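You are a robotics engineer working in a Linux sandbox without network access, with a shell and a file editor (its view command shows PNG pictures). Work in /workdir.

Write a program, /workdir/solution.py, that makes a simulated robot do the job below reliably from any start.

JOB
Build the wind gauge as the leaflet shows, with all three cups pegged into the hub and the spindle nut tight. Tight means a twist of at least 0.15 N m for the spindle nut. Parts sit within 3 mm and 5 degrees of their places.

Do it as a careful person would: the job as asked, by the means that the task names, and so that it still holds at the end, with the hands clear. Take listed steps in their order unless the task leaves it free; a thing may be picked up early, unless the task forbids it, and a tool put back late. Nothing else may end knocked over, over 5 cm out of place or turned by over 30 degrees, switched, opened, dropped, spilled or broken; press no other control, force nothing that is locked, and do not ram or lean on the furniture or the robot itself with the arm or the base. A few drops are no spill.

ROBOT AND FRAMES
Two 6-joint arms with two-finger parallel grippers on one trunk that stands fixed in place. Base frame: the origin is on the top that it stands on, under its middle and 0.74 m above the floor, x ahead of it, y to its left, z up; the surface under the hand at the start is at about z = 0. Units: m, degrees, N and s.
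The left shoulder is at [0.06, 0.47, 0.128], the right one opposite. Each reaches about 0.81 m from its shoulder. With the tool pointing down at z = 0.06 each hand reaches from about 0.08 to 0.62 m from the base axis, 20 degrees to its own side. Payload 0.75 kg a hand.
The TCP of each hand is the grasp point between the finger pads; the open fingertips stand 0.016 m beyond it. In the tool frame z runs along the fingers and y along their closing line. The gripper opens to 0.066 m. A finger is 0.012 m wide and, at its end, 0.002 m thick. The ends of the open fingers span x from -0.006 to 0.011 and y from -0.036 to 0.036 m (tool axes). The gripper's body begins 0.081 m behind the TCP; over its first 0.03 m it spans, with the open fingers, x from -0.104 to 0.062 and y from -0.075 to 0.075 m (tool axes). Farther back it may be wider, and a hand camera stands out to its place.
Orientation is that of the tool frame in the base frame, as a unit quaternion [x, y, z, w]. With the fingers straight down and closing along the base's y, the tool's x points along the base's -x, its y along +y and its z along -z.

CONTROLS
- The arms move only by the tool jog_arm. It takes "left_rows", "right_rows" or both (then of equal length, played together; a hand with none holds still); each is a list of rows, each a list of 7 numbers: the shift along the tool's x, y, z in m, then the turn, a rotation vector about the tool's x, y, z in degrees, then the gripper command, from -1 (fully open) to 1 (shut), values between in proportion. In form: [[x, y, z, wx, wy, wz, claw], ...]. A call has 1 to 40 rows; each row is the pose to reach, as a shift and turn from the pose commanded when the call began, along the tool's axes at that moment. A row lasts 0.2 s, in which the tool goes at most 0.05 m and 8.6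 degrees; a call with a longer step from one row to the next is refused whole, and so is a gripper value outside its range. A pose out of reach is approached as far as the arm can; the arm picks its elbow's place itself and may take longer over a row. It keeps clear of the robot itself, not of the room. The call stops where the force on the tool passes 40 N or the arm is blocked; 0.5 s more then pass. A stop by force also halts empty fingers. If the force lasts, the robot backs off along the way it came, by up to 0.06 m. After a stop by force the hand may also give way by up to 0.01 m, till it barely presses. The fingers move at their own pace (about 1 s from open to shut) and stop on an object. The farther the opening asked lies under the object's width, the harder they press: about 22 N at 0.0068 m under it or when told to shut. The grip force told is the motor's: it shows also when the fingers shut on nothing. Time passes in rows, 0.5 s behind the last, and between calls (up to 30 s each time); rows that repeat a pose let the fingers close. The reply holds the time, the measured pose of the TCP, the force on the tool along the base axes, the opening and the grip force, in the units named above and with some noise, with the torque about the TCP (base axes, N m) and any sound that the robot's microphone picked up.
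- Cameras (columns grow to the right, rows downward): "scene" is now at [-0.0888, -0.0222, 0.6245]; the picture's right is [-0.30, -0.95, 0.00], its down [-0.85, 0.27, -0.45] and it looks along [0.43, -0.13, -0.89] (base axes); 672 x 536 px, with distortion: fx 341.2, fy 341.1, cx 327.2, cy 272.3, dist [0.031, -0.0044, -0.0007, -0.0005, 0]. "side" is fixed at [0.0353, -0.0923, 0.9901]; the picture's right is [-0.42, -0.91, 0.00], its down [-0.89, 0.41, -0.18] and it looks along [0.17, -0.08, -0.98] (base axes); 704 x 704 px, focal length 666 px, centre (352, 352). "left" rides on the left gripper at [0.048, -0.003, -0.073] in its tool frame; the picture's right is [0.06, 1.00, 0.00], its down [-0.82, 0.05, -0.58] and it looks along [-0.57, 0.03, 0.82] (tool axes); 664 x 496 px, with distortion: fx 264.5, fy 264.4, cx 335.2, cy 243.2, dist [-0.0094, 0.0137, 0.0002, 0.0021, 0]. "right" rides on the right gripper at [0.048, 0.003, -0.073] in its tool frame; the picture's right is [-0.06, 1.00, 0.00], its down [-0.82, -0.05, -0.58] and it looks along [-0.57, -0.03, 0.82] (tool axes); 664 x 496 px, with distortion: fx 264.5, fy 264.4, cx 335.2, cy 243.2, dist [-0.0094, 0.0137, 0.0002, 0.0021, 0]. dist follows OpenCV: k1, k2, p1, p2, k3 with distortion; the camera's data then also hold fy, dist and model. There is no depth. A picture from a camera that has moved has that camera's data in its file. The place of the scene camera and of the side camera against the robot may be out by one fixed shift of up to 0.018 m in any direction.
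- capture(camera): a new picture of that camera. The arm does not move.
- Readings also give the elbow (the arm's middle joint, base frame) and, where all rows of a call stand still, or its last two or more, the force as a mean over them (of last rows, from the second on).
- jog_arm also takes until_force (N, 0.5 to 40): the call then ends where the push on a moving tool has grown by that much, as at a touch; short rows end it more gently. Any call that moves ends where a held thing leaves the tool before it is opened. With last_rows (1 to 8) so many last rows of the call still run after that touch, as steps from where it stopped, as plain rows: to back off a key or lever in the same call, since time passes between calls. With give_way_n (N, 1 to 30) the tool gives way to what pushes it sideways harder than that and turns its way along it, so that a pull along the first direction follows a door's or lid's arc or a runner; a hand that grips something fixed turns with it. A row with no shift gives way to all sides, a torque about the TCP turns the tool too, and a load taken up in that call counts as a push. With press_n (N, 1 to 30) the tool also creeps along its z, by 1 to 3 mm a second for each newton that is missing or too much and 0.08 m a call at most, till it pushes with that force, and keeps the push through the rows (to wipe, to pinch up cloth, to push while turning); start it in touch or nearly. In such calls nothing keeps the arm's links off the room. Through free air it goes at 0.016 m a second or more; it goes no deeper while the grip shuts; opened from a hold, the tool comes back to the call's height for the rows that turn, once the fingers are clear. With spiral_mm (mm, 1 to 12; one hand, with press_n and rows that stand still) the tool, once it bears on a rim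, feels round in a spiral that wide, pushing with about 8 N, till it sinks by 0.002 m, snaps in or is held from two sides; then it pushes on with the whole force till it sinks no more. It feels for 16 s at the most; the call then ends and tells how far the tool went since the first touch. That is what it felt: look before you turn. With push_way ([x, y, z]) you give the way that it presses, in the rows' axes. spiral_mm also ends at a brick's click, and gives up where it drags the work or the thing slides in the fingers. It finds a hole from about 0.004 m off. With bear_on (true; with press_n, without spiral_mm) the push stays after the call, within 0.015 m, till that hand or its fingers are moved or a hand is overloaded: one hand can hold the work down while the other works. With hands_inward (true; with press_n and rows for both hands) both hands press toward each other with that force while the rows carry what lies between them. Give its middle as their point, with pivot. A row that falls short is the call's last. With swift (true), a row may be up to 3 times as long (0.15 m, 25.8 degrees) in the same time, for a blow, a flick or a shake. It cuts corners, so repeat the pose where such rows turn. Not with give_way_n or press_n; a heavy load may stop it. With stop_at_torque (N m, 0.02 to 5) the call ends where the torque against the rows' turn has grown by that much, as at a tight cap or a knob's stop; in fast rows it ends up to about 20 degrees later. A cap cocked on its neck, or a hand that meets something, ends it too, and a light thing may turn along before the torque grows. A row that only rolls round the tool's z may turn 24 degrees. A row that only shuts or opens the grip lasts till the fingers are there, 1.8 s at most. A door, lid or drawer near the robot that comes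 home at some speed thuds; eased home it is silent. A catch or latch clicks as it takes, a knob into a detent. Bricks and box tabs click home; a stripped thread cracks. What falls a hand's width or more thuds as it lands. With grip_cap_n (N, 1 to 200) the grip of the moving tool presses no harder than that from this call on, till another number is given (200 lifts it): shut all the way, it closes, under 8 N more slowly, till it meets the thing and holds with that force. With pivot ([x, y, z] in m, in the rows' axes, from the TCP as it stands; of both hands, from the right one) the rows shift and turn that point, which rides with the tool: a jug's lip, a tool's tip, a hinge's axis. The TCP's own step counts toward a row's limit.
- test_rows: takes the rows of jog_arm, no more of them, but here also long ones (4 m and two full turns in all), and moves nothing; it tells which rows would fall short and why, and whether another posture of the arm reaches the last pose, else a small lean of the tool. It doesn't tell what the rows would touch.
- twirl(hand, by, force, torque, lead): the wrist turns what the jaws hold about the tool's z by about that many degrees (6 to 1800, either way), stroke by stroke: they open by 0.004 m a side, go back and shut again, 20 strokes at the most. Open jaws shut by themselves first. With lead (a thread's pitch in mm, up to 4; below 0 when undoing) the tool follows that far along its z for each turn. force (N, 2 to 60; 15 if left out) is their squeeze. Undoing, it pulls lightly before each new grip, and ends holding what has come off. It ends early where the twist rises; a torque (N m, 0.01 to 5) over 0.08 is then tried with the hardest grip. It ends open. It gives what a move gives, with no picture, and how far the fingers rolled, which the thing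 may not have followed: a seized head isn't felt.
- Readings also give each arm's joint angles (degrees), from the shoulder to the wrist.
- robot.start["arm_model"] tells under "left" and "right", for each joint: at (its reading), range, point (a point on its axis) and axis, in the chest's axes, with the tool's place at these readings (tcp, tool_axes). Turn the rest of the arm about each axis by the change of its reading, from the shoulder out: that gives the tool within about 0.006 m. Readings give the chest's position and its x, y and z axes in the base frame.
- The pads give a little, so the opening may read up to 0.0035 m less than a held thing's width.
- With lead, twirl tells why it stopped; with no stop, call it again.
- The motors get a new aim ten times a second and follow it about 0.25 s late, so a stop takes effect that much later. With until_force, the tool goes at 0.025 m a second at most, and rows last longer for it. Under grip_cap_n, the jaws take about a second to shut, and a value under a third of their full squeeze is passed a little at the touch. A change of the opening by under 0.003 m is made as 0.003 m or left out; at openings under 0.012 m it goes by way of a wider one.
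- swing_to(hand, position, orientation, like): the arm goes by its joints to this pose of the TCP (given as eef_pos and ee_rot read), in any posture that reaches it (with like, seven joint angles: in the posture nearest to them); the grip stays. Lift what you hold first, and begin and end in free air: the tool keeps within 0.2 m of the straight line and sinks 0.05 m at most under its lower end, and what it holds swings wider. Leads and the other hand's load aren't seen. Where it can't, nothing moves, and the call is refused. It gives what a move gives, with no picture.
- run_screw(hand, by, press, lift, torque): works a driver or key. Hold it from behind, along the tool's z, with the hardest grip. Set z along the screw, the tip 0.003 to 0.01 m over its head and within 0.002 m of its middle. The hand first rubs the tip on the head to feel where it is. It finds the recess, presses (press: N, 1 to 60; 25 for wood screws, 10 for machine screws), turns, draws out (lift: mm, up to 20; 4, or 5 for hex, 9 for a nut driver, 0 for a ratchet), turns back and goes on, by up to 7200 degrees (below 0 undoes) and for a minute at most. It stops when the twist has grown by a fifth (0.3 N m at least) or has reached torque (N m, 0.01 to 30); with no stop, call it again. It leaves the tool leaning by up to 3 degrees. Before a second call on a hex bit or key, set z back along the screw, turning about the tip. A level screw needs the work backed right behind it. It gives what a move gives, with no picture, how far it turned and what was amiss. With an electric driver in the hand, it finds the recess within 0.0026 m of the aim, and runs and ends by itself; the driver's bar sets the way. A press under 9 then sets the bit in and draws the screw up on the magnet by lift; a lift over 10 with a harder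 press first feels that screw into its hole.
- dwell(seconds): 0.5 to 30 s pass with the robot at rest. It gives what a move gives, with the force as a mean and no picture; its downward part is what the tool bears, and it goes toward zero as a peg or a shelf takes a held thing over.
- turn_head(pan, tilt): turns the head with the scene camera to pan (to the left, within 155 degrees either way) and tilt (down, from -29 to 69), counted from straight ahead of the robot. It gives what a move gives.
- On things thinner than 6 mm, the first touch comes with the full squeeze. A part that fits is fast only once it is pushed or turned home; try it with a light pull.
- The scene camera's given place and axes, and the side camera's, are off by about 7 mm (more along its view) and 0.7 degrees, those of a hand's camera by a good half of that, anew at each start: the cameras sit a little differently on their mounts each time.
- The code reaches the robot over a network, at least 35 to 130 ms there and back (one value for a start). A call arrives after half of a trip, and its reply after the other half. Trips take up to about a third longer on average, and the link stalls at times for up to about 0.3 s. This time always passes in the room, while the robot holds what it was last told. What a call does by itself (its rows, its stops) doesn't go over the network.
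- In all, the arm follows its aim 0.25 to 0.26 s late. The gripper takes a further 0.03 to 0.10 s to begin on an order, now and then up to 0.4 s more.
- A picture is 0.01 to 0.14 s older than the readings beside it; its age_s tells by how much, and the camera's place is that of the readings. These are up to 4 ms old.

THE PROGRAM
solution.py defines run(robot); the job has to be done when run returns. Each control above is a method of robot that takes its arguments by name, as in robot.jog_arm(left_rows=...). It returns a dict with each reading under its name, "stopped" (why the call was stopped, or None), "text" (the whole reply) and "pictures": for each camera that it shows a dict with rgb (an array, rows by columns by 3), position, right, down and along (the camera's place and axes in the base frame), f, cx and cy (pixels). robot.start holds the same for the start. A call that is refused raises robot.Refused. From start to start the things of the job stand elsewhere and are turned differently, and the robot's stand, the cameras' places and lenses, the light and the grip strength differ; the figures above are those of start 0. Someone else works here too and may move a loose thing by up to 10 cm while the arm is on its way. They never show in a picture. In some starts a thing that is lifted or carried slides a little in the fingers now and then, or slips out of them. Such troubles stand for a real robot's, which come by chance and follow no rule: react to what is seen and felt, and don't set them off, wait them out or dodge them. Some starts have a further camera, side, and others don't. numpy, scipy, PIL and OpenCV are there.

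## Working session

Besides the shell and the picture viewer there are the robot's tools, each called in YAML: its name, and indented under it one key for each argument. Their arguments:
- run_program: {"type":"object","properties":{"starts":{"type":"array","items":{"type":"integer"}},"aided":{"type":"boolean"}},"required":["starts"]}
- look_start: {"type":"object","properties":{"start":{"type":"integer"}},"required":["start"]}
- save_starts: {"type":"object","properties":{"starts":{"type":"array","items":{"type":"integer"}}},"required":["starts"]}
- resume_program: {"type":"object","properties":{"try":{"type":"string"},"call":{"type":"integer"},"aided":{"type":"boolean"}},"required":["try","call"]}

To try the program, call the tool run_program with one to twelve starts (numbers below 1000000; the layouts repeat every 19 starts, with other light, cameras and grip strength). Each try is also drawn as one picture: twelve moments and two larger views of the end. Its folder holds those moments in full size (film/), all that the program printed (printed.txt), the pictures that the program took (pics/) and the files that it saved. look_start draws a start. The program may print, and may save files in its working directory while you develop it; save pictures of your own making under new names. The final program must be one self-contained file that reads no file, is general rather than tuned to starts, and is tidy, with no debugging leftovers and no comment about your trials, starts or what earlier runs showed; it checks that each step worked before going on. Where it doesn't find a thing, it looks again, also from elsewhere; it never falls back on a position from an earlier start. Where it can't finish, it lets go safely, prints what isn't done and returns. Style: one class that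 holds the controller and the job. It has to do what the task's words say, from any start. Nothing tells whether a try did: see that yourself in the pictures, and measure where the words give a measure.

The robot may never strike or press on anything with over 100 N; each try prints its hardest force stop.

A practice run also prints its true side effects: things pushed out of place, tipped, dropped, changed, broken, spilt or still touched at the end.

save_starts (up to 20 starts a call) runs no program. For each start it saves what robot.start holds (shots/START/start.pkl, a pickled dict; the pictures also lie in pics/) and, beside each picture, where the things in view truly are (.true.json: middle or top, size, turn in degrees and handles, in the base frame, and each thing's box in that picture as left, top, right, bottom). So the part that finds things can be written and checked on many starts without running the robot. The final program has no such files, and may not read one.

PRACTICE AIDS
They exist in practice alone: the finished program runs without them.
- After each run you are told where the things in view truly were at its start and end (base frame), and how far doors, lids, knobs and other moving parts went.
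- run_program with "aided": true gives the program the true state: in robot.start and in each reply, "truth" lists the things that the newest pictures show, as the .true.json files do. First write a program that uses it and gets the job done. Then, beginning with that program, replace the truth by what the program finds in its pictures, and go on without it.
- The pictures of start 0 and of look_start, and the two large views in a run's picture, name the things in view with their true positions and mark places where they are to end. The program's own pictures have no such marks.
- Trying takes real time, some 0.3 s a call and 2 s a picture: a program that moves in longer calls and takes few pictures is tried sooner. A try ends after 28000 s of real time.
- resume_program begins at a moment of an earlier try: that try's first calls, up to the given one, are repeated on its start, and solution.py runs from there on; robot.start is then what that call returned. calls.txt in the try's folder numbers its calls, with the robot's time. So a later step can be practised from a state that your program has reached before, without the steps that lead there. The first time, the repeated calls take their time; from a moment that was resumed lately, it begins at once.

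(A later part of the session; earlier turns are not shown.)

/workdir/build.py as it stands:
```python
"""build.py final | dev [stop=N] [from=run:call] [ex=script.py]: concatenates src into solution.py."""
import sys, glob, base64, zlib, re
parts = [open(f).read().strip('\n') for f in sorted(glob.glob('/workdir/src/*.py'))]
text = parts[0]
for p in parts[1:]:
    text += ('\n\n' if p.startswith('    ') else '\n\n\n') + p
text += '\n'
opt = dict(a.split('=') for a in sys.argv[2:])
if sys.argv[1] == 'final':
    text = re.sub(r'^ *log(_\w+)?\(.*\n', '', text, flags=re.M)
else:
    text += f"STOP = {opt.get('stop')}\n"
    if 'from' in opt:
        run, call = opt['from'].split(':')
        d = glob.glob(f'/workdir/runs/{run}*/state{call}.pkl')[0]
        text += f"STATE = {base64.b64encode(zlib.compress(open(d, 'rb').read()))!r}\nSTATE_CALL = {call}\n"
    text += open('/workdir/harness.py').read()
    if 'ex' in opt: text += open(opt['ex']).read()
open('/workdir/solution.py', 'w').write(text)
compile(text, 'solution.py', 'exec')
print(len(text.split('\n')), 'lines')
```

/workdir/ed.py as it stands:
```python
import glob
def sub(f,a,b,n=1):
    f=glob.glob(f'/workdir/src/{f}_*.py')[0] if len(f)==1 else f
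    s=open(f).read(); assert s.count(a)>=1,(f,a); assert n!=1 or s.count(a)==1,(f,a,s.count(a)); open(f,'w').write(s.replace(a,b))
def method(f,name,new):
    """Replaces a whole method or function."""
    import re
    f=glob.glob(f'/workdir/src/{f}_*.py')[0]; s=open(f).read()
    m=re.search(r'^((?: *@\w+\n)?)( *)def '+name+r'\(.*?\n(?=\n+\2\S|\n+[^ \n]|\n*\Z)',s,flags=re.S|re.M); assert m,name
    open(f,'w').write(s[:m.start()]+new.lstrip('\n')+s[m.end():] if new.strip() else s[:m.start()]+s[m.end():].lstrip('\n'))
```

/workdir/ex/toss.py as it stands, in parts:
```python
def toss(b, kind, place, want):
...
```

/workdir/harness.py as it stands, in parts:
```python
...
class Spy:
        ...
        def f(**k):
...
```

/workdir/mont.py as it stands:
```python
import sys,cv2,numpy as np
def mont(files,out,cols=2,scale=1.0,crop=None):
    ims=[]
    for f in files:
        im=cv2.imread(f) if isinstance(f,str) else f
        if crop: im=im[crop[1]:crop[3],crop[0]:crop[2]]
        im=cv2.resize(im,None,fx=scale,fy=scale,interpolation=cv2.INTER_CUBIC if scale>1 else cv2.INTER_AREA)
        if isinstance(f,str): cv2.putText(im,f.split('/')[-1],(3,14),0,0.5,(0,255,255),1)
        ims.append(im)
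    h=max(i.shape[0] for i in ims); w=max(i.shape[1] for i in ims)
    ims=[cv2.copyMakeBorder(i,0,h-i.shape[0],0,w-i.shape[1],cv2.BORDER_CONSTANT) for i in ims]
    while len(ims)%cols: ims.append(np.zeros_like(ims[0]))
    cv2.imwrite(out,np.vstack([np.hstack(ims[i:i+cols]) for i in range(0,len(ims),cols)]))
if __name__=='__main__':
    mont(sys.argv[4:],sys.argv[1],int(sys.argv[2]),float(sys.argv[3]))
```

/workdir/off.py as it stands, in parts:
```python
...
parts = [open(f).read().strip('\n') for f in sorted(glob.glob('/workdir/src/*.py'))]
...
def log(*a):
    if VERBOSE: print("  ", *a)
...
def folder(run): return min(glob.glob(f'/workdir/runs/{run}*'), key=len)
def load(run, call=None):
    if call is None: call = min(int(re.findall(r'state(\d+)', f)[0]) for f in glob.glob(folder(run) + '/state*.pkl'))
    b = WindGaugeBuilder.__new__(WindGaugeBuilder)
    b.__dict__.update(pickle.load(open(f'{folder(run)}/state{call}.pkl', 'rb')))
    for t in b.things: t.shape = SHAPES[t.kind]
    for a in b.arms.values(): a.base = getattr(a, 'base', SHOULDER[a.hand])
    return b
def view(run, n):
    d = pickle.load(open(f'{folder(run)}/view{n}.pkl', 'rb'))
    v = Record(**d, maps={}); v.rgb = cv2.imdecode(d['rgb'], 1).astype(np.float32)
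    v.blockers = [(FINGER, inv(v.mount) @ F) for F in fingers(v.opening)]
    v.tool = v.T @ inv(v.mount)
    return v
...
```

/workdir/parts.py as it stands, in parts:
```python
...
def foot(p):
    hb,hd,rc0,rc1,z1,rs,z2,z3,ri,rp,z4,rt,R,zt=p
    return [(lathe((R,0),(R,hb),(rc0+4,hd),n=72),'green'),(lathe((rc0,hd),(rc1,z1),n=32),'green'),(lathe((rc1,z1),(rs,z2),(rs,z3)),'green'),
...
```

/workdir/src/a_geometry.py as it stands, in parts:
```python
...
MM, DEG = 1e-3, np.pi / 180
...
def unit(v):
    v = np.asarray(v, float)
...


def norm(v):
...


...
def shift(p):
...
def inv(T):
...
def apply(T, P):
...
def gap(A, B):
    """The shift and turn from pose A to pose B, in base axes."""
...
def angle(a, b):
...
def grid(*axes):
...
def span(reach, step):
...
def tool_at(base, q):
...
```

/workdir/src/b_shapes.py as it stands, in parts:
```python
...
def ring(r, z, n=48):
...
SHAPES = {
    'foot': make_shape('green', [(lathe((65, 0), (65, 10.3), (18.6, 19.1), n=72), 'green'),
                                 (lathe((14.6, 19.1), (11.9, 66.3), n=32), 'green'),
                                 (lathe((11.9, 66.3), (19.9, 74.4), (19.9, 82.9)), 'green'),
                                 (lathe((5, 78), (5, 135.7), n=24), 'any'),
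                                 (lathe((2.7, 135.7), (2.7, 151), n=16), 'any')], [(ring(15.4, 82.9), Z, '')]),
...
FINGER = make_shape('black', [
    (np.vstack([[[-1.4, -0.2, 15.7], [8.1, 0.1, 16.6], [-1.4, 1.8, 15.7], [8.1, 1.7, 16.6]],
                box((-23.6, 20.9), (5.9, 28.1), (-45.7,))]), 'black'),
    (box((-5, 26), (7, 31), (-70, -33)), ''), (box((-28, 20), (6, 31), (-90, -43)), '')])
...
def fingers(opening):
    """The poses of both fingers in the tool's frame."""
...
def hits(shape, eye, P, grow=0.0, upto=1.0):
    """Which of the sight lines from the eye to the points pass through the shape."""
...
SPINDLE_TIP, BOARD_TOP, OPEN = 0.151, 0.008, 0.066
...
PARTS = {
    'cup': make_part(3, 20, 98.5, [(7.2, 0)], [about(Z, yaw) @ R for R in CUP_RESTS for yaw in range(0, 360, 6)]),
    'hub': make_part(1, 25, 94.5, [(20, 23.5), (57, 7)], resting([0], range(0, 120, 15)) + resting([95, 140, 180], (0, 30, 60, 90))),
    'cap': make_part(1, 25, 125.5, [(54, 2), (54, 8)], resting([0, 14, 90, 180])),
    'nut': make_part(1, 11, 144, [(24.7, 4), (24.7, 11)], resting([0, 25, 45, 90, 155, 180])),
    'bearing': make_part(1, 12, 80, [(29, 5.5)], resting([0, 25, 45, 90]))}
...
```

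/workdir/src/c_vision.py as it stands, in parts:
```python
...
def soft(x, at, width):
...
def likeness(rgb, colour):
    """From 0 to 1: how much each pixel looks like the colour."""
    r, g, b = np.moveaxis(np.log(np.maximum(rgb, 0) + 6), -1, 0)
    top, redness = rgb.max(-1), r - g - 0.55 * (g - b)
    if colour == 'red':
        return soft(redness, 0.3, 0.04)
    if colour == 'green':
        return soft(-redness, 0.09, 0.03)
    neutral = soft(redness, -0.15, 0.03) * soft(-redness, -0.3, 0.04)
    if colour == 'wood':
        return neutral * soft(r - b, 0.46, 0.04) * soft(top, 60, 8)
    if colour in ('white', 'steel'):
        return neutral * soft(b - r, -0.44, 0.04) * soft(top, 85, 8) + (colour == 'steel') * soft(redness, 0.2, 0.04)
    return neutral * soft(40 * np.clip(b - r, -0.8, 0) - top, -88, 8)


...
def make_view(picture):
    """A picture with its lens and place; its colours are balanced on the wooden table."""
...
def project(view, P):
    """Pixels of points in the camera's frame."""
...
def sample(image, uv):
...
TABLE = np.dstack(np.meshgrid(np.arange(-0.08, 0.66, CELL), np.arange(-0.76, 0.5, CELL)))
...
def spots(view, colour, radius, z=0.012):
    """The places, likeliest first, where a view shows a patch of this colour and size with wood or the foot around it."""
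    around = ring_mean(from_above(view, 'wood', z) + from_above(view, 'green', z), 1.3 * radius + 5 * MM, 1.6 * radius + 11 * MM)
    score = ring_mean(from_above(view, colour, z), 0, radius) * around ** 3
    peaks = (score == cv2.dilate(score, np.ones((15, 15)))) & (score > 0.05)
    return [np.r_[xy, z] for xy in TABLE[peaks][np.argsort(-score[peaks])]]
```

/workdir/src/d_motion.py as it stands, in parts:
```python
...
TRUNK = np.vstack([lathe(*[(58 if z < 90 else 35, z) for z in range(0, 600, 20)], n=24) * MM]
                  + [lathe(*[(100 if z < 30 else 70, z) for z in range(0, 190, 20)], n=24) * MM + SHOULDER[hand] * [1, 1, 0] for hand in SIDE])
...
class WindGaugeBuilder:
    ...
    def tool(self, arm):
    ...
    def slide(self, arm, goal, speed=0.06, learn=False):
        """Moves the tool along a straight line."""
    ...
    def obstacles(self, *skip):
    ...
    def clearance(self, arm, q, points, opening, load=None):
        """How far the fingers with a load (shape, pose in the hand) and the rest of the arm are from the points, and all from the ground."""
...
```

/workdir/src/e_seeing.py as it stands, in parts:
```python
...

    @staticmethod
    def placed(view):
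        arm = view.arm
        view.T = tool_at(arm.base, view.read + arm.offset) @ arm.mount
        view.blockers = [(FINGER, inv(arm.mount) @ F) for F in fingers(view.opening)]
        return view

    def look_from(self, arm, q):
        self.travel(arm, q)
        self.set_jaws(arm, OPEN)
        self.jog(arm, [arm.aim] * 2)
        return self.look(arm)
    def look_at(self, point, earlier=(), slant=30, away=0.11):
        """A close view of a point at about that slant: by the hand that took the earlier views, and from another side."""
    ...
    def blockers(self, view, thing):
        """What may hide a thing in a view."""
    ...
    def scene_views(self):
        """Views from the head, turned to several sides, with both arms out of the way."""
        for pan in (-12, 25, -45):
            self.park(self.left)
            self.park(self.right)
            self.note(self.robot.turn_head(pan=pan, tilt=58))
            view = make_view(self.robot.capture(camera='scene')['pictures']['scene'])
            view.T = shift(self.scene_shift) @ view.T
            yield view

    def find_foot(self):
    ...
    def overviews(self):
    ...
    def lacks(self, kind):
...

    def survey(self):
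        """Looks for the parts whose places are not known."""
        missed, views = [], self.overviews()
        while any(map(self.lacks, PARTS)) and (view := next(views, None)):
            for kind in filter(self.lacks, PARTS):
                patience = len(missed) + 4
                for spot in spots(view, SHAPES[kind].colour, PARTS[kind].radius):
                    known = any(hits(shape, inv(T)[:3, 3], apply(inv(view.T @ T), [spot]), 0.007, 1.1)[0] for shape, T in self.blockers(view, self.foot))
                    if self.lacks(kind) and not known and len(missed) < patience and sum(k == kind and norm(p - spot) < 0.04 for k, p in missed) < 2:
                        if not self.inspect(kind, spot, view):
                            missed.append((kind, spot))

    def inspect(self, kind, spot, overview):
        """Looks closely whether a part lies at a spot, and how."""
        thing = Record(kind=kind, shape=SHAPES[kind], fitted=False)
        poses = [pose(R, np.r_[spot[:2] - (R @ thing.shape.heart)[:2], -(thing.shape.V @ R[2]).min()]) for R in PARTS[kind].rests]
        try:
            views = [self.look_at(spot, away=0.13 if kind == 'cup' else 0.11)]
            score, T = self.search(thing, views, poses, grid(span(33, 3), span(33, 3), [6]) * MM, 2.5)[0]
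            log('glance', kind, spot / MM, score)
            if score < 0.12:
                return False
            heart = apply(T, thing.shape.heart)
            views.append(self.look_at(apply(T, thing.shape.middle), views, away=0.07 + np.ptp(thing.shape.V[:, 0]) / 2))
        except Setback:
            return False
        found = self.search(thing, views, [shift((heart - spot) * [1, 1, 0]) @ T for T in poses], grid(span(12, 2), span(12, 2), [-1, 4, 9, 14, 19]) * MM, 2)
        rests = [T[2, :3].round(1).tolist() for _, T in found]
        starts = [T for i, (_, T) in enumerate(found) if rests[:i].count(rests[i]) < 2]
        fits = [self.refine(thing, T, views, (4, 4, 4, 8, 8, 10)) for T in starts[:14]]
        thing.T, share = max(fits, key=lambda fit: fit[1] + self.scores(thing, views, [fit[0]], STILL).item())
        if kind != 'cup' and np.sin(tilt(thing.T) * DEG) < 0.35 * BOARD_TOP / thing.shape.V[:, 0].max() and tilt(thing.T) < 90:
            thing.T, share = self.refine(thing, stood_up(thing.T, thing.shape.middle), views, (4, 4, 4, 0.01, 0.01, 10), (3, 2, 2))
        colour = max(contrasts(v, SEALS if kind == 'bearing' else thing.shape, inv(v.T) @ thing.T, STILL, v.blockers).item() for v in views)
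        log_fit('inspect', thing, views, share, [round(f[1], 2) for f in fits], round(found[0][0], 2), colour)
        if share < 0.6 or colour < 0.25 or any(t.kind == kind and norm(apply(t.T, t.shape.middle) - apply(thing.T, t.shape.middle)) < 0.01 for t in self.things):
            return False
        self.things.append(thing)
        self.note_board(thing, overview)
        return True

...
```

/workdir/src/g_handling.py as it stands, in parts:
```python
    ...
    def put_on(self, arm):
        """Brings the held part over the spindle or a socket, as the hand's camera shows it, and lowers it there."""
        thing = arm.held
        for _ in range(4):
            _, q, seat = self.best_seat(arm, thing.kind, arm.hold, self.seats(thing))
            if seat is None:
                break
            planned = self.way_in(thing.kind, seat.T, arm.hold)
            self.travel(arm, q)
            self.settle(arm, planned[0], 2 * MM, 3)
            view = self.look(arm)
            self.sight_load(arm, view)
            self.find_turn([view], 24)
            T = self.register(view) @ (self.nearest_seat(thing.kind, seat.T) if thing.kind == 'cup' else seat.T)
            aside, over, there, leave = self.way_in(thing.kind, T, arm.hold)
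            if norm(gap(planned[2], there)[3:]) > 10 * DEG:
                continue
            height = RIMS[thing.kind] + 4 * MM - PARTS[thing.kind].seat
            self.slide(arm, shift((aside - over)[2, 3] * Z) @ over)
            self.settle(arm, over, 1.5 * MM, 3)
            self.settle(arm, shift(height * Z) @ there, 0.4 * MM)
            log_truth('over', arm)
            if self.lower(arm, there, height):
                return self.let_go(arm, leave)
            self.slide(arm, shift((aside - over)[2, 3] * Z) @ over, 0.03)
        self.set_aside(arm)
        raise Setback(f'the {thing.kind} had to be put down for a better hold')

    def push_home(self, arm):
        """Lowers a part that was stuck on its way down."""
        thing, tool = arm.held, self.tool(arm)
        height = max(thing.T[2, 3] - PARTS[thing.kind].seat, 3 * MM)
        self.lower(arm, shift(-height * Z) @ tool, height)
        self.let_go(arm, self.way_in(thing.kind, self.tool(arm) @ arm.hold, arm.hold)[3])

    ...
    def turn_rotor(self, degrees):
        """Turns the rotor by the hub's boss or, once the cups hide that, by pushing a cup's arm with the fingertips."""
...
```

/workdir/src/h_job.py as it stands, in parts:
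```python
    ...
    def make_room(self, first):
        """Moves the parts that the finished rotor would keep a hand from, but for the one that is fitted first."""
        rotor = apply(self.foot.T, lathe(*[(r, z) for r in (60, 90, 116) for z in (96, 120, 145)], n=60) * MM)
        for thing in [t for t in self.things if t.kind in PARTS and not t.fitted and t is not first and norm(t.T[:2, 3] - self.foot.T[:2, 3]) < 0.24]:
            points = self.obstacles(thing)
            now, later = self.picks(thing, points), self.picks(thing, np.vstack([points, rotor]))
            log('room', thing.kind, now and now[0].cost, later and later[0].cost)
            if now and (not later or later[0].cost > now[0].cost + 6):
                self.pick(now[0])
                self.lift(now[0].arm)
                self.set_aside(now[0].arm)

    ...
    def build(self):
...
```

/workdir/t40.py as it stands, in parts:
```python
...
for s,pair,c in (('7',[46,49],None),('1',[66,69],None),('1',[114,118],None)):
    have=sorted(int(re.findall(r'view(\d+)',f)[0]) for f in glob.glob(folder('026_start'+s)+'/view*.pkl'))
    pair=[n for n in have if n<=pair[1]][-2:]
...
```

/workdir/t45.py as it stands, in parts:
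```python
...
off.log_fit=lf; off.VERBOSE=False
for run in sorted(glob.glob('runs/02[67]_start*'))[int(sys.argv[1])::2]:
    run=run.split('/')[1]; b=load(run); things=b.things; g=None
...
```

View /workdir/v/b.jpg

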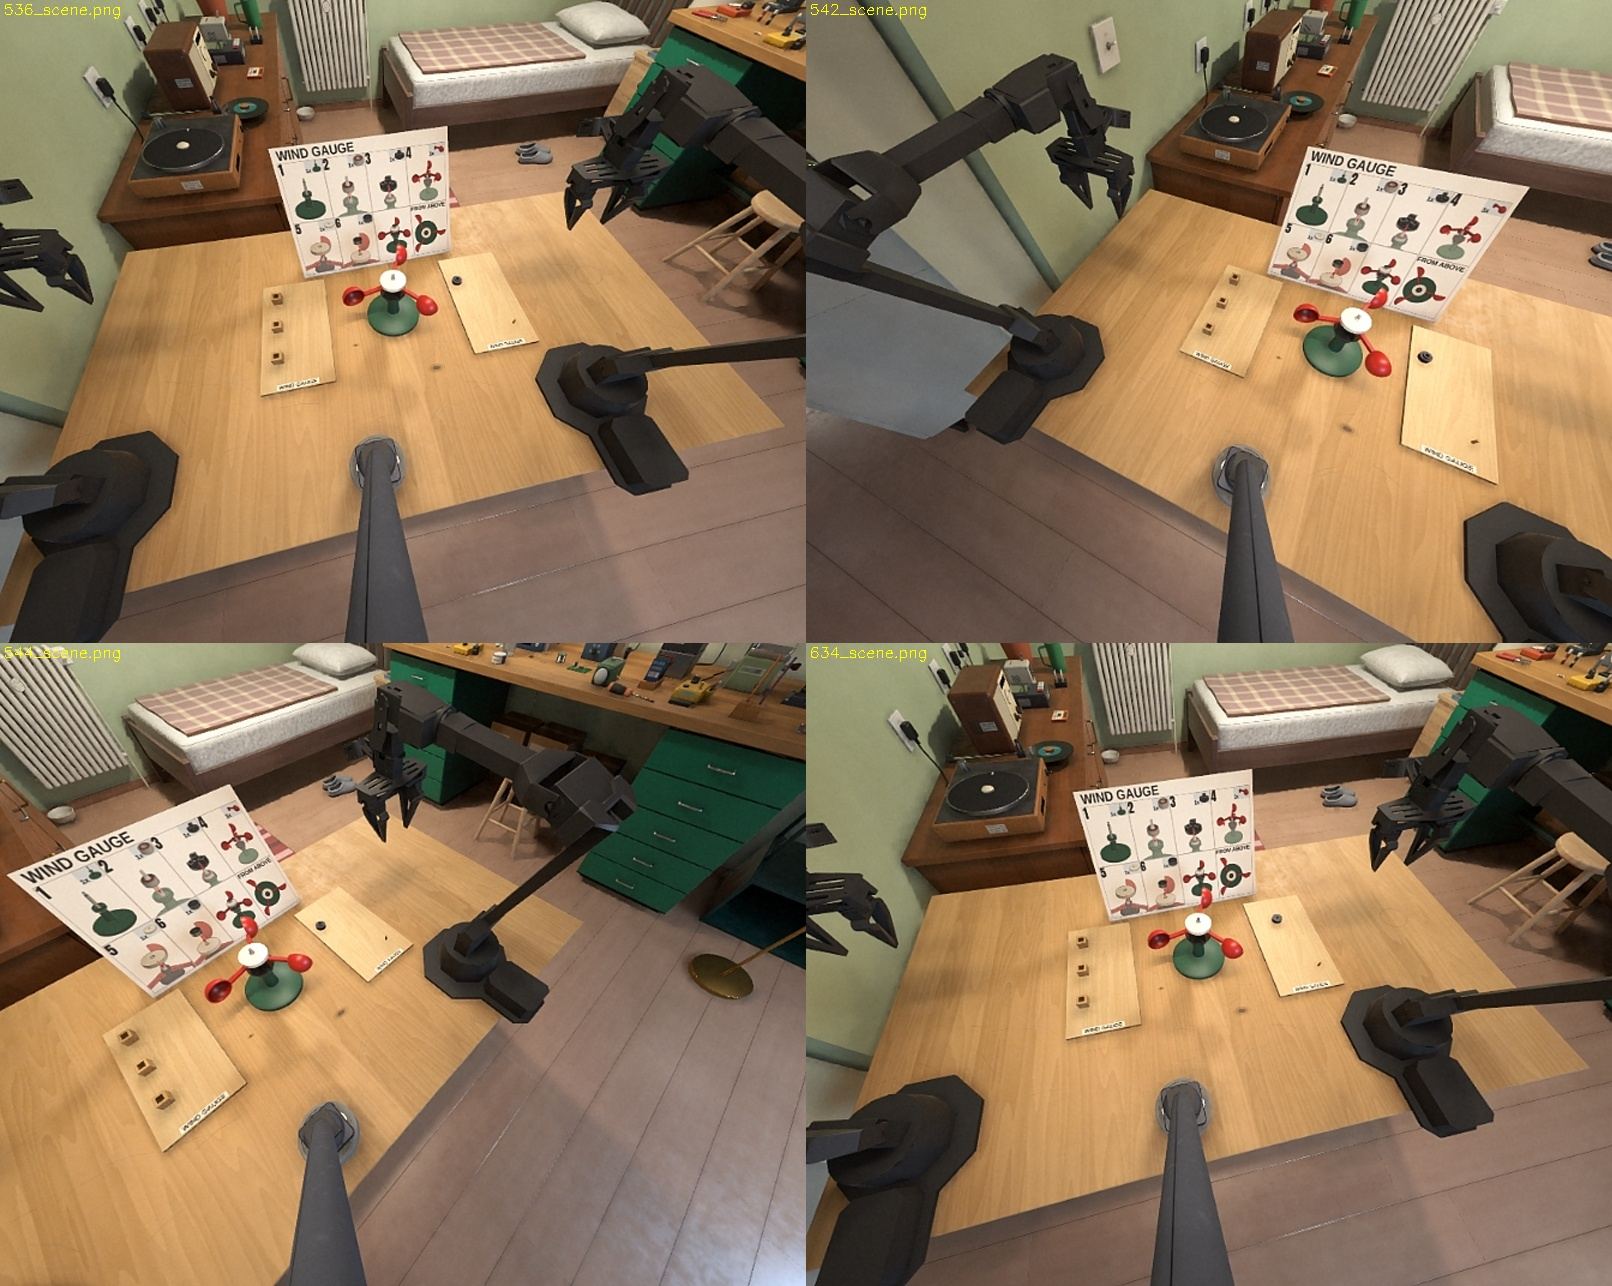

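```bash
cd /workdir && cat runs/027_start9/pics/536_scene.json | head -30 | tr -d '\n ' ; echo; cat > t46.py <<'E'
from off import *
from mont import mont
import json
def scene(f):
    d=json.load(open(f[:-4]+'.json')); d['rgb']=cv2.imread(f)[...,::-1]
    return make_view(d)
if __name__=='__main__':
  ims=[]
  for n in (536,542):
    v=scene(f'runs/027_start9/pics/{n}_scene.png')
    uv=project(v,apply(inv(v.T),np.array([[.4,-.288,.015],[.36,-.29,.008],[.3,-.32,.008],[.3,.14,.008],[.2,-.1,0],[.3,-.55,0]]))).astype(int)
    for u in uv:
        c=v.rgb[u[1],u[0]]; r,g,b=np.log(c+6); print(c,round(r-g,2),round(g-b,2),likeness(c,'wood').round(2),likeness(c,'black').round(2),likeness(c,'white').round(2))
    print((np.array(spots(v,'black',.011))/MM)[:8,:2])
    ims+=[np.uint8(255*np.dstack([likeness(v.rgb,k) for k in ('black','wood','white')]))]
  mont(ims,'v/a.jpg',2,1.2)
E
python3 t46.py
```

```text
{"position":[-0.0791,-0.0171,0.6317],"right":[-0.2062,-0.9785,0.0],"down":[-0.8299,0.1749,-0.5297],"along":[0.5183,-0.1092,-0.8482],"f":249.7,"cx":327.2,"cy":272.3,"fy":249.6,"dist":[0.031,-0.0044,-0.0007,-0.0005,0],"model":"radial","age_s":0.032}
[90.4 79.9 73.3] 0.12 0.08 0.0 0.22 0.66
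[217.5 188.1 140.6] 0.14 0.28 0.27 0.0 0.61
[215.8 179.8 132.2] 0.18 0.3 0.58 0.0 0.3
[208.1 165.6 114.5] 0.22 0.35 0.94 0.0 0.03
[205.5 154.8 101.9] 0.27 0.4 0.99 0.0 0.0
[180.8 135.7  90.1] 0.28 0.39 0.99 0.0 0.0
[[ 542.5 -700. ]
 [ 382.5 -120. ]
 [ 605.  -265. ]
 [ 155.   425. ]
 [  95.   365. ]
 [  20.   365. ]
 [  97.5 -380. ]
 [  22.5 -380. ]]
[27.5 16.5  8.7] 0.4 0.42 0.02 0.94 0.0
[206.  181.3 134.7] 0.12 0.29 0.22 0.0 0.66
[206.  174.2 129.1] 0.16 0.29 0.44 0.0 0.43
[193.  150.7 103.8] 0.24 0.36 0.96 0.0 0.02
[196.3 148.3  99.8] 0.27 0.38 0.99 0.0 0.01
[176.1 131.1  87.9] 0.28 0.38 0.99 0.0 0.0
[[ 382.5 -127.5]
 [  95.   365. ]
 [ 152.5  422.5]
 [  97.5 -382.5]
 [  17.5  365. ]
 [ 610.  -272.5]
 [  22.5 -382.5]
 [ 157.5 -442.5]]
```

View /workdir/v/a.jpg

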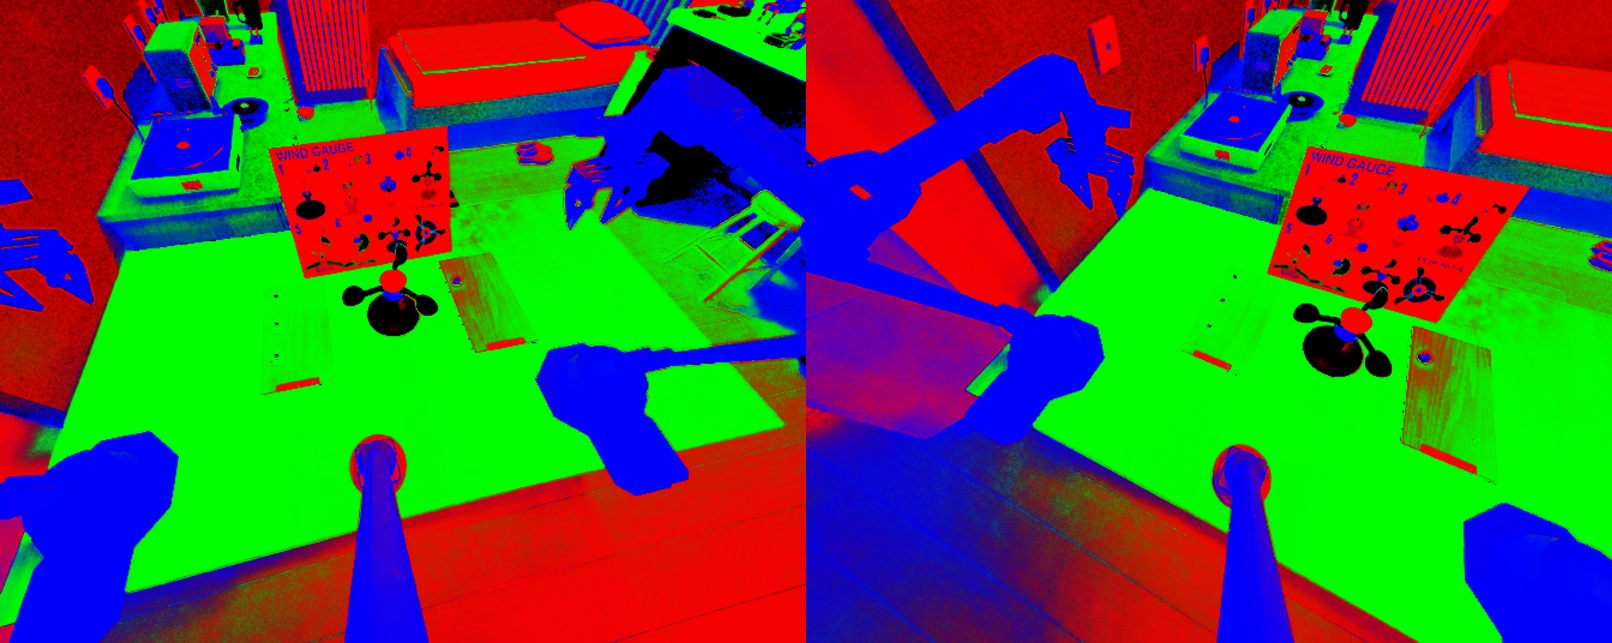

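```bash
cd /workdir && ls shots | tr '\n' ' '; cat > t47.py <<'E'
from off import *
from t46 import scene
import off; off.VERBOSE=False
P={'cap':[], 'board':[], 'bearing':[]}
def take(v,b,truth,tag):
    for t in b.things:
        if t.kind=='cap' and not t.fitted:
            pts=apply(t.T,np.vstack([ring(15,10.5,12),ring(22,9,12)])*MM); k='cap'
            add(v,b,pts,k,t,tag)
    for T in b.boards: add(v,b,apply(T,grid(span(60,20),span(110,20),[8])*MM),'board',None,tag)
def add(v,b,pts,k,t,tag):
    C=apply(inv(v.T),pts); uv=project(v,C); ok=(C[:,2]>0.05)&(uv>3).all(1)&(uv<np.array(v.rgb.shape[1::-1])-3).all(1)
    for s,M in b.blockers(v,t): ok&=~hits(s,inv(M)[:3,3],apply(inv(M),C),4*MM,0.97)
    if ok.sum()>10:
        c=sample(v.rgb,uv[ok][None])[0]; r,g,bl=np.log(c+6).T
        P[k].append((tag,np.median(c.max(1)),*np.percentile(r-bl,[20,50,80])))
for run in sorted(glob.glob('runs/02[67]_start*')):
    run=run.split('/')[1]; b=load(run); n0=min(int(re.findall(r'state(\d+)', f)[0]) for f in glob.glob(folder(run) + '/state*.pkl'))
    for n in sorted(int(re.findall(r'view(\d+)',f)[0]) for f in glob.glob(folder(run)+'/view*.pkl')):
        if 45<n<=min(n0,110): take(view(run,n),b,None,run+':%d'%n)
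    f=sorted(glob.glob(folder(run)+'/pics/*scene.png'))[1]; v=scene(f); v.T=shift(b.scene_shift)@v.T; take(v,b,None,run+':S')
for k in ('cap','board'):
    a=np.array([p[1:] for p in P[k]]); s=np.array([p[0].endswith('S') for p in P[k]])
    for name,m in (('scene',s),('hand',~s)):
      for lo,hi in ((0,120),(120,160),(160,190),(190,210),(210,230),(230,400)):
        x=a[m&(a[:,0]>=lo)&(a[:,0]<hi)]
        if len(x): print(k,name,lo,hi,len(x),'median r-b pct', np.percentile(x[:,2],[0,10,50,90,100])*100)
E
python3 t47.py
```

```text
0 1 10 11 12 13 14 15 16 17 18 2 3 4 5 6 7 8 9 cap scene 160 190 1 median r-b pct [22.4 22.4 22.4 22.4 22.4]
cap scene 190 210 1 median r-b pct [23. 23. 23. 23. 23.]
cap scene 210 230 8 median r-b pct [ 2.   4.4 16.5 20.4 24.7]
cap scene 230 400 9 median r-b pct [14.1 15.5 17.  20.6 23.1]
cap hand 120 160 6 median r-b pct [ 4.6  6.4 11.2 19.  23.5]
cap hand 160 190 18 median r-b pct [ 5.6 11.1 18.6 24.5 25.5]
cap hand 190 210 21 median r-b pct [ 5.6 11.  18.  23.1 27. ]
cap hand 210 230 35 median r-b pct [ 9.1 14.1 19.4 24.5 25.5]
cap hand 230 400 2 median r-b pct [13.4 13.9 15.8 17.7 18.2]
board scene 160 190 8 median r-b pct [62.1 63.  64.6 65.6 66.6]
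board scene 190 210 21 median r-b pct [47.8 53.1 58.2 62.3 65.9]
board scene 210 230 8 median r-b pct [49.5 50.7 53.9 54.6 55. ]
board hand 0 120 3 median r-b pct [57.6 58.2 60.9 63.4 64. ]
board hand 120 160 22 median r-b pct [53.4 58.1 60.9 65.4 67.1]
board hand 160 190 164 median r-b pct [43.1 55.8 60.7 65.  70.7]
board hand 190 210 84 median r-b pct [43.5 52.4 56.8 61.  64.4]
board hand 210 230 11 median r-b pct [45.7 46.1 52.2 57.  57. ]
```

```bash
cd /workdir && cat > t48.py <<'E'
from off import *
from t46 import scene
import off; off.VERBOSE=False
out={k:[] for k in PARTS}
for run in sorted(glob.glob('runs/02[67]_start*')):
    run=run.split('/')[1]; b=load(run)
    f=sorted(glob.glob(folder(run)+'/pics/*scene.png'))[1]; v=scene(f); v.T=shift(b.scene_shift)@v.T
    for k in PARTS:
        S=spots(v,SHAPES[k].colour,PARTS[k].radius)
        for t in b.parts(k,False):
            d=[norm((s-apply(t.T,t.shape.heart))[:2]) for s in S]
            out[k].append(int(np.argmin(d)) if min(d,default=1)<0.035 else 'X'+run[-2:])
for k,x in out.items(): print(k,*x)
E
python3 t48.py; cat > e8.py <<'E'
from ed import *
sub('c',"""    if colour == 'wood':
        return neutral * soft(r - b, 0.46, 0.04) * soft(top, 60, 8)
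""","""    warmth = r - b + np.clip((top - 160) / 400, 0, 0.1)  # bright wood looks paler
    if colour == 'wood':
        return neutral * soft(warmth, 0.46, 0.04) * soft(top, 60, 8)
""")
sub('c',"soft(b - r, -0.44, 0.04) * soft(top, 85, 8)","soft(-warmth, -0.44, 0.04) * soft(top, 85, 8)")
sub('c',"""    return [np.r_[xy, z] for xy in TABLE[peaks]""","""    peaks[[0, 1, -2, -1]] = peaks[:, [0, 1, -2, -1]] = False
    return [np.r_[xy, z] for xy in TABLE[peaks]""")
E
python3 e8.py; python3 t48.py; python3 t46.py | grep -A3 '\[\['
```

```text
cup 1 0 0 1 2 0 1 2 0 1 2 0 1 2 0 1 2 1 2 0 1 2 0 2 1 0 1 2 0 1 2 0 1 2 0 1 2 0 1 2 0 1 2 0 1 2 0 1 2 0 1 2 0 1 2
hub 0 0 0 0 0 0 0 1 0 0 X11 0 0 0 0 0 0 0 2
cap 0 0 0 0 0 0 0 0 0 0 0 0 0 0 0 0 0 0 0
nut 0 0 0 0 0 0 0 0 0 0 0 0 0 0 0 0 0 0
bearing 0 0 0 3 0 0 0 5 0 0 0 0 0 0 0 0 0 0
cup 1 0 0 1 2 1 0 2 0 1 2 0 1 2 0 1 2 0 2 0 1 2 0 2 1 0 1 2 0 1 2 0 1 2 0 1 2 0 1 2 0 1 2 0 2 1 0 1 2 0 1 2 0 1 2
hub 0 0 0 0 0 0 0 0 0 0 X11 0 0 0 0 0 0 0 0
cap 0 0 0 0 0 0 0 0 0 0 0 0 0 0 0 0 0 0 0
nut 0 0 0 0 0 0 0 0 0 0 0 0 0 0 0 0 0 0
bearing 0 0 0 0 0 0 0 0 0 0 0 0 0 0 0 0 0 0
[[ 407.5 -295. ]
 [ 545.  -702.5]
 [ 382.5 -120. ]
 [ 605.  -265. ]
--
[[ 407.5 -300. ]
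 [ 382.5 -127.5]
 [  95.   365. ]
 [ 152.5  422.5]
```

```bash
cd /workdir && grep -E "glance|inspect" runs/027_start11/log.txt | cut -c1-110 | head -30; python3 mont.py v/b.jpg 2 1 $(ls runs/027_start11/pics/*scene.png | sed -n 2,3p)
```

```text
51 glance cup [260.  30.  12.] 0.61
54 inspect cup at [232.7  41.3   8.5] tilt 90 err [-2.3 -1.7 -0.5] t90 share 0.86 [0.86 0.86 0.53 0.86 0.75 0.
57 glance cup [302.5 160.   12. ] 0.64
62 inspect cup at [289.2 181.6  31.8] tilt 1 err [ 0.2 -2.4 -1.2] t1 share 0.87 [0.87 0.85 0.45 0.43 0.45 0.42
65 glance cup [175. 140.  12.] 0.70
70 inspect cup at [151.1 129.8  13.1] tilt 91 err [-0.9 -0.2 -1.9] t90 share 0.87 [0.87 0.87 0.39 0.33 0.36 0.
74 glance hub [ 270. -280.   12.] 0.66
77 inspect hub at [ 270.3 -281.8   22. ] tilt 0 err [-95.7  18.2  -2. ] t0 share 0.48 [0.47 0.39 0.20 0.21 0.1
81 glance hub [  82.5 -667.5   12. ] 0.03
85 glance hub [657.5 305.   12. ] 0.17
88 inspect hub at [666.6 348.4  27.6] tilt 95 err [300.6 648.4   3.6] t0 share 0.11 [0.11 0.11 0.11 0.08 0.08 
92 glance hub [ 537.5 -680.    12. ] 0.03
95 glance cap [ 152.5 -147.5   12. ] 0.71
98 inspect cap at [ 153.8 -149.6    5. ] tilt 0 err [-4.2 -3.6 -1. ] t0 share 0.93 [0.94 0.86 0.62 0.93 0.12 0
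101 glance nut [ 242.5 -437.5   12. ] 0.74
105 inspect nut at [ 242.8 -445.9    7.3] tilt 0 err [-6.2 -1.9  0.3] t0 share 0.94 [0.76 0.90 0.78 0.93 0.65 
108 glance bearing [ 342.5 -372.5   12. ] 0.36
111 inspect bearing at [ 342.2 -376.8   14.5] tilt 31 err [-6.8 -1.8  1.5] t29 share 0.86 [0.86 0.42 0.84 0.39
117 glance hub [ 352.5 -290.    12. ] 0.66
120 inspect hub at [ 360.7 -302.8   22.8] tilt 0 err [-5.3 -2.8 -1.2] t0 share 0.92 [0.92 0.92 0.39 0.28 0.39 
```

View /workdir/v/b.jpg

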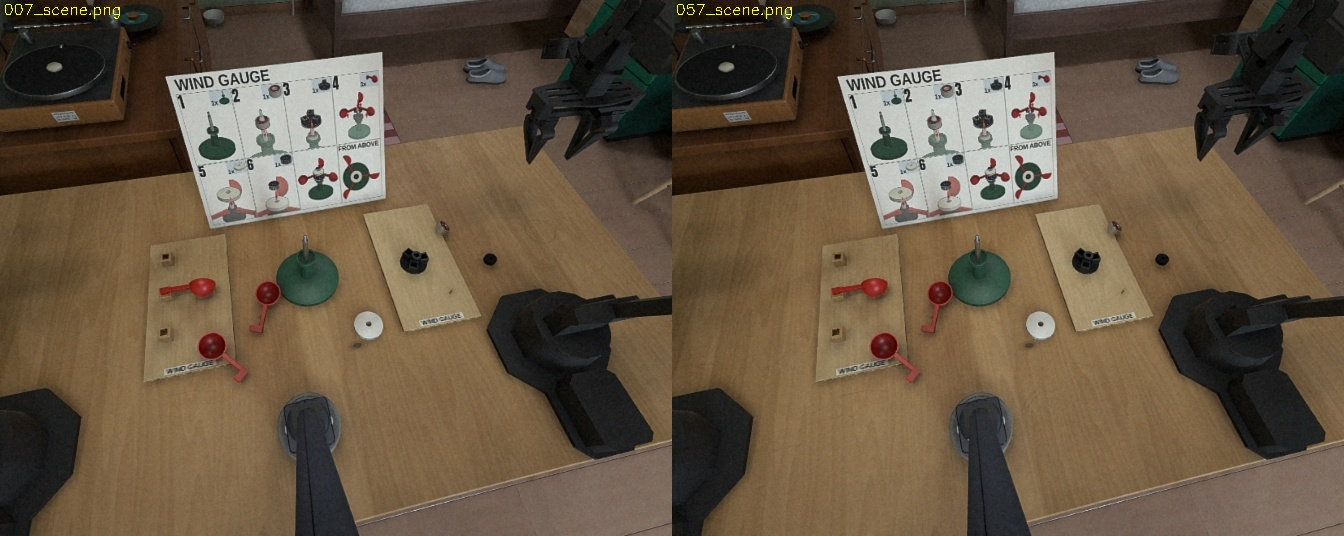

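```bash
cd /workdir && cat > e8.py <<'E'
from ed import *
sub('e',"""            view.T = shift(self.scene_shift) @ view.T
""","""            view.T = shift(self.scene_shift) @ view.T
            view.blockers = [(FINGER, inv(view.T) @ self.tool(arm) @ F) for arm in self.arms.values() for F in fingers(arm.opening)]
""")
method('e','survey','''
    def survey(self):
        """Looks for the parts whose places are not known."""
        missed, views = [], self.overviews()
        while any(map(self.lacks, PARTS)) and (view := next(views, None)):
            for kind in filter(self.lacks, PARTS):
                patience = len(missed) + 4
                for spot in spots(view, SHAPES[kind].colour, PARTS[kind].radius):
                    tried = sum(k == kind and norm(p - spot) < 0.04 for k, p in missed)
                    if self.lacks(kind) and len(missed) < patience and tried < 2 and not self.explained(spot, view):
                        if not self.inspect(kind, spot, view):
                            missed.append((kind, spot))

    def explained(self, spot, view):
        """Whether a view shows a known thing or the robot itself at a spot."""
        sight = apply(inv(view.T), [spot])
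        return norm(TRUNK - spot).min() < 0.02 or any(
            hits(shape, inv(T)[:3, 3], apply(inv(T), sight), 0.007, 1.1)[0] for shape, T in self.blockers(view, self.foot))
''')
sub('e',"if score < 0.12:","if score < 0.18:")
method('f','way_in','''
    @staticmethod
    def way_in(kind, T, hold):
        """The tool's poses for putting a held part at T: where the camera sees that place, high and low over it, there, and leaving."""
        there = shift(0.5 * MM * Z) @ T @ inv(hold)
        if kind == 'cup':
            aside = shift(0.055 * Z) @ there @ shift([0.012, 0.025 * there[2, 2], -0.03 * norm(there[:2, 2])])
            return [aside, shift((aside - there)[2, 3] * Z) @ there, shift(0.024 * Z) @ there, there, there @ shift(-0.05 * Z)]
        over = shift((SPINDLE_TIP + 0.02 - T[2, 3]) * Z) @ there
        return [shift(-0.04 * unit(there[:3, 0] * [1, 1, 0])) @ over, over, over, there, over]
''')
sub('g',"aside, over, there, leave = self.way_in","_, high, over, there, leave = self.way_in")
sub('g',"gap(planned[2], there)","gap(planned[3], there)")
sub('g',"self.slide(arm, shift((aside - over)[2, 3] * Z) @ over)","self.slide(arm, high)")
sub('g',"self.slide(arm, shift((aside - over)[2, 3] * Z) @ over, 0.03)","self.slide(arm, high, 0.03)")
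sub('g',"arm.hold, arm.hold)[3])","arm.hold, arm.hold)[-1])")
sub('h',"self.foot.T[:2, 3]) < 0.24]","self.foot.T[:2, 3]) < 0.3]")
E
python3 e8.py && cat > t49.py <<'E'
from off import *
import time
b=load('027_start16'); b.things=[t for t in b.things if t.kind!='bearing']
def lf(arm,q):
    v=Record(arm=arm,T=tool_at(arm.base,q)@arm.mount); arm.read=q-arm.offset; arm.parked=False
    print(arm.hand,q/DEG,b.clearance(arm,q,b.obstacles(),OPEN)/MM); return v
b.look_from=lf
for p in ([.18,-.367,.013],[.066,-.11,.007],[.15,-.4,.007],[.02,.1,.007],[.5,0.1,.007],[.17,.38,.007]):
    p=np.array(p); t=time.time(); print(p/MM)
    try:
        vs=[b.look_at(p)]; vs.append(b.look_at(p,vs,away=.085)); print('  angle',angle(vs[0].T[:3,3]-p,vs[1].T[:3,3]-p),norm(vs[1].T[:3,3]-p),time.time()-t)
    except Setback as e: print(e,time.time()-t)
E
python3 t49.py
```

```text
[ 180. -367.   13.]
right [ 59.9 -17.4 132.5  -8.4  83.2  67.4] [37.  40.  88.9]
right [ 20.7 -16.4 136.7   8.8  78.  -67.4] [34.5 26.  65.4]
  angle 53.77505129485423 0.17425809844288903 0.18429279327392578
[  66. -110.    7.]
right [ 73.7  -8.2 125.4  21.4  54.5 -26.5] [40.  30.2 82. ]
right [104.2  -2.9 124.6 -22.7  50.3 118.6] [30.9 35.7 58.5]
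  angle 48.772824030786914 0.17425809844288895 0.18174147605895996
[ 150. -400.    7.]
right [ 39.4 -20.9 136.7   0.9  84.1  92.4] [29.4 40.  74.9]
right [ 34.  -20.  141.1  -1.   78.9 -92.4] [22.6 25.2 52.2]
  angle 36.744531882409866 0.174258098442889 0.29138731956481934
[ 20. 100.   7.]
left [-98.4 -12.  128.7   1.1  43.3 -92.8] [40.  40.  82.9]
left [-81.6  -0.9 122.2 -22.5  50.5 117.8] [29.5 31.  58.5]
  angle 52.0825493507142 0.1681864035494136 0.32484984397888184
[500. 100.   7.]
left [-38.6  24.3  80.8  -0.5  54.9  91.4] [36.  40.  75.7]
left [ -48.3   35.7   66.2   17.4   66.9 -148.7] [34.9 40.  52.2]
  angle 50.09103759015471 0.1681864035494136 0.1970510482788086
[170. 380.   7.]
left [ -40.1  -13.8  131.    -0.6   82.8 -136.4] [40. 40. 82.]
left [-17.9 -17.  139.1  -8.4  76.4 113.9] [33.1 35.1 58.5]
  angle 49.413240671953105 0.16818640354941364 0.21144533157348633
```

```bash
cd /workdir; ls runs | tail -25; cat ex/common.py | head -30; grep snapshot runs/027_start13/log.txt | cut -c1-100
```

```text
023_start0
023_start15
023_start5
023_start8
024_start0
025_start0
026_start1
026_start15
026_start2
026_start3
026_start4
026_start6
026_start7
026_start8
027_start0
027_start10
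027_start11
027_start12
027_start13
027_start14
027_start16
027_start17
027_start18
027_start5
027_start9
def get(b, kind, i=0): return [t for t in b.things if t.kind == kind][i]
def st(b, arm, tag=''):
    r = b.robot.last; h = arm.hand
    print(' ', tag, 'tcp', b.tool(arm)[:3, 3] * 1e3, 'F', r[h + '_contact_force'], 'w', r[h + '_grip_width'], r[h + '_grasp_force'], 't', r['clock'])
def pick(b, arm, thing, grasp, opening):
    """grasp: function of the thing's pose"""
    b.set_jaws(arm, opening)
    back = lambda d: grasp(thing.T) @ shift(-d * Z)
    b.go(arm, back(0.07)); b.settle(arm, back(0.07), 3 * MM)
    views = [b.look(arm)]
    T0 = thing.T
    T = b.search(thing, views[0], [thing.T], grid(span(10, 1), span(10, 1), [0]) * MM)[0][1]
    thing.T, sh = b.refine(thing, T, views, (3, 3, 2, 5, 5, 10))
    print(' seen', thing.kind, gap(T0, thing.T) * U, sh)
    b.settle(arm, back(0.03), 1.5 * MM)
    views.append(b.look(arm))
    thing.T, sh = b.refine(thing, thing.T, views, (3, 3, 2, 5, 5, 10))
    print(' seen', thing.kind, gap(T0, thing.T) * U, sh); overlay(b, views[-1], 'pre')
    b.settle(arm, back(0.012), 0.8 * MM)
    b.settle(arm, back(0), 1.0 * MM, 2)
    b.set_jaws(arm, 0); st(b, arm, 'shut')
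    arm.held, arm.hold = thing, inv(b.tool(arm)) @ thing.T
    b.slide(arm, shift(0.05 * Z) @ b.tool(arm)); st(b, arm, 'lifted')
    in_hand(b, arm)
def in_hand(b, arm):
    v = b.look(arm); tool = b.tool(arm)
    T, sh = b.refine(arm.held, tool @ arm.hold, [v], (3, 1, 3, 3, 8, 3), axes=tool[:3, :3])
    print(' hold', gap(arm.hold, inv(tool) @ T) * U, sh, (inv(tool) @ T)[:3, 3] * 1e3); arm.hold = inv(tool) @ T
    overlay(b, v, 'hold')
    return v
97 snapshot [bearing hub cup cup cup cap nut] clock 195.80 cpu 38.19
144 snapshot [hub cup cup cup cap nut] clock 263.10 cpu 43.68
203 snapshot [cup cup cup cap nut] clock 338.60 cpu 48.14
345 snapshot [cup cup cap nut] clock 588.80 cpu 83.26
389 snapshot [cup cap nut] clock 659.20 cpu 91.40
445 snapshot [cap nut] clock 731.90 cpu 97.88
490 snapshot [nut] clock 815.70 cpu 104.83
527 snapshot [] clock 873.80 cpu 110.08
628 snapshot [] clock 1117.30 cpu 113.40
```

```bash
cd /workdir
cat > ex/stuck.py <<'E'

_lower = WindGaugeBuilder.lower
DONE = []
def lower(self, arm, goal, height):
    kind = arm.held.kind
    n = DONE.count(kind); DONE.append(kind)
    stop = {('bearing', 0): 0.0565, ('hub', 0): 0.042, ('cup', 1): 0.009, ('cap', 0): 0.011}.get((kind, n))
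    if stop is None: return _lower(self, arm, goal, height)
    log('SABOTAGE', kind)
    _lower(self, arm, shift([0.0012 * (kind != 'cup'), 0, stop]) @ goal, height - stop)
    return True
WindGaugeBuilder.lower = lower
_fit = WindGaugeBuilder.fit
def fit(self, kind):
    if kind in ('cap', 'nut') and 'T' + kind not in DONE:
        DONE.append('T' + kind)
        for by in (50, -50) if kind == 'cap' else (50,):
            log('TURN', by); self.turn_rotor(by)
    _fit(self, kind)
WindGaugeBuilder.fit = fit
E
python3 build.py dev from=027_start13:97 ex=ex/stuck.py stop=0
```

```text
1690 lines
```

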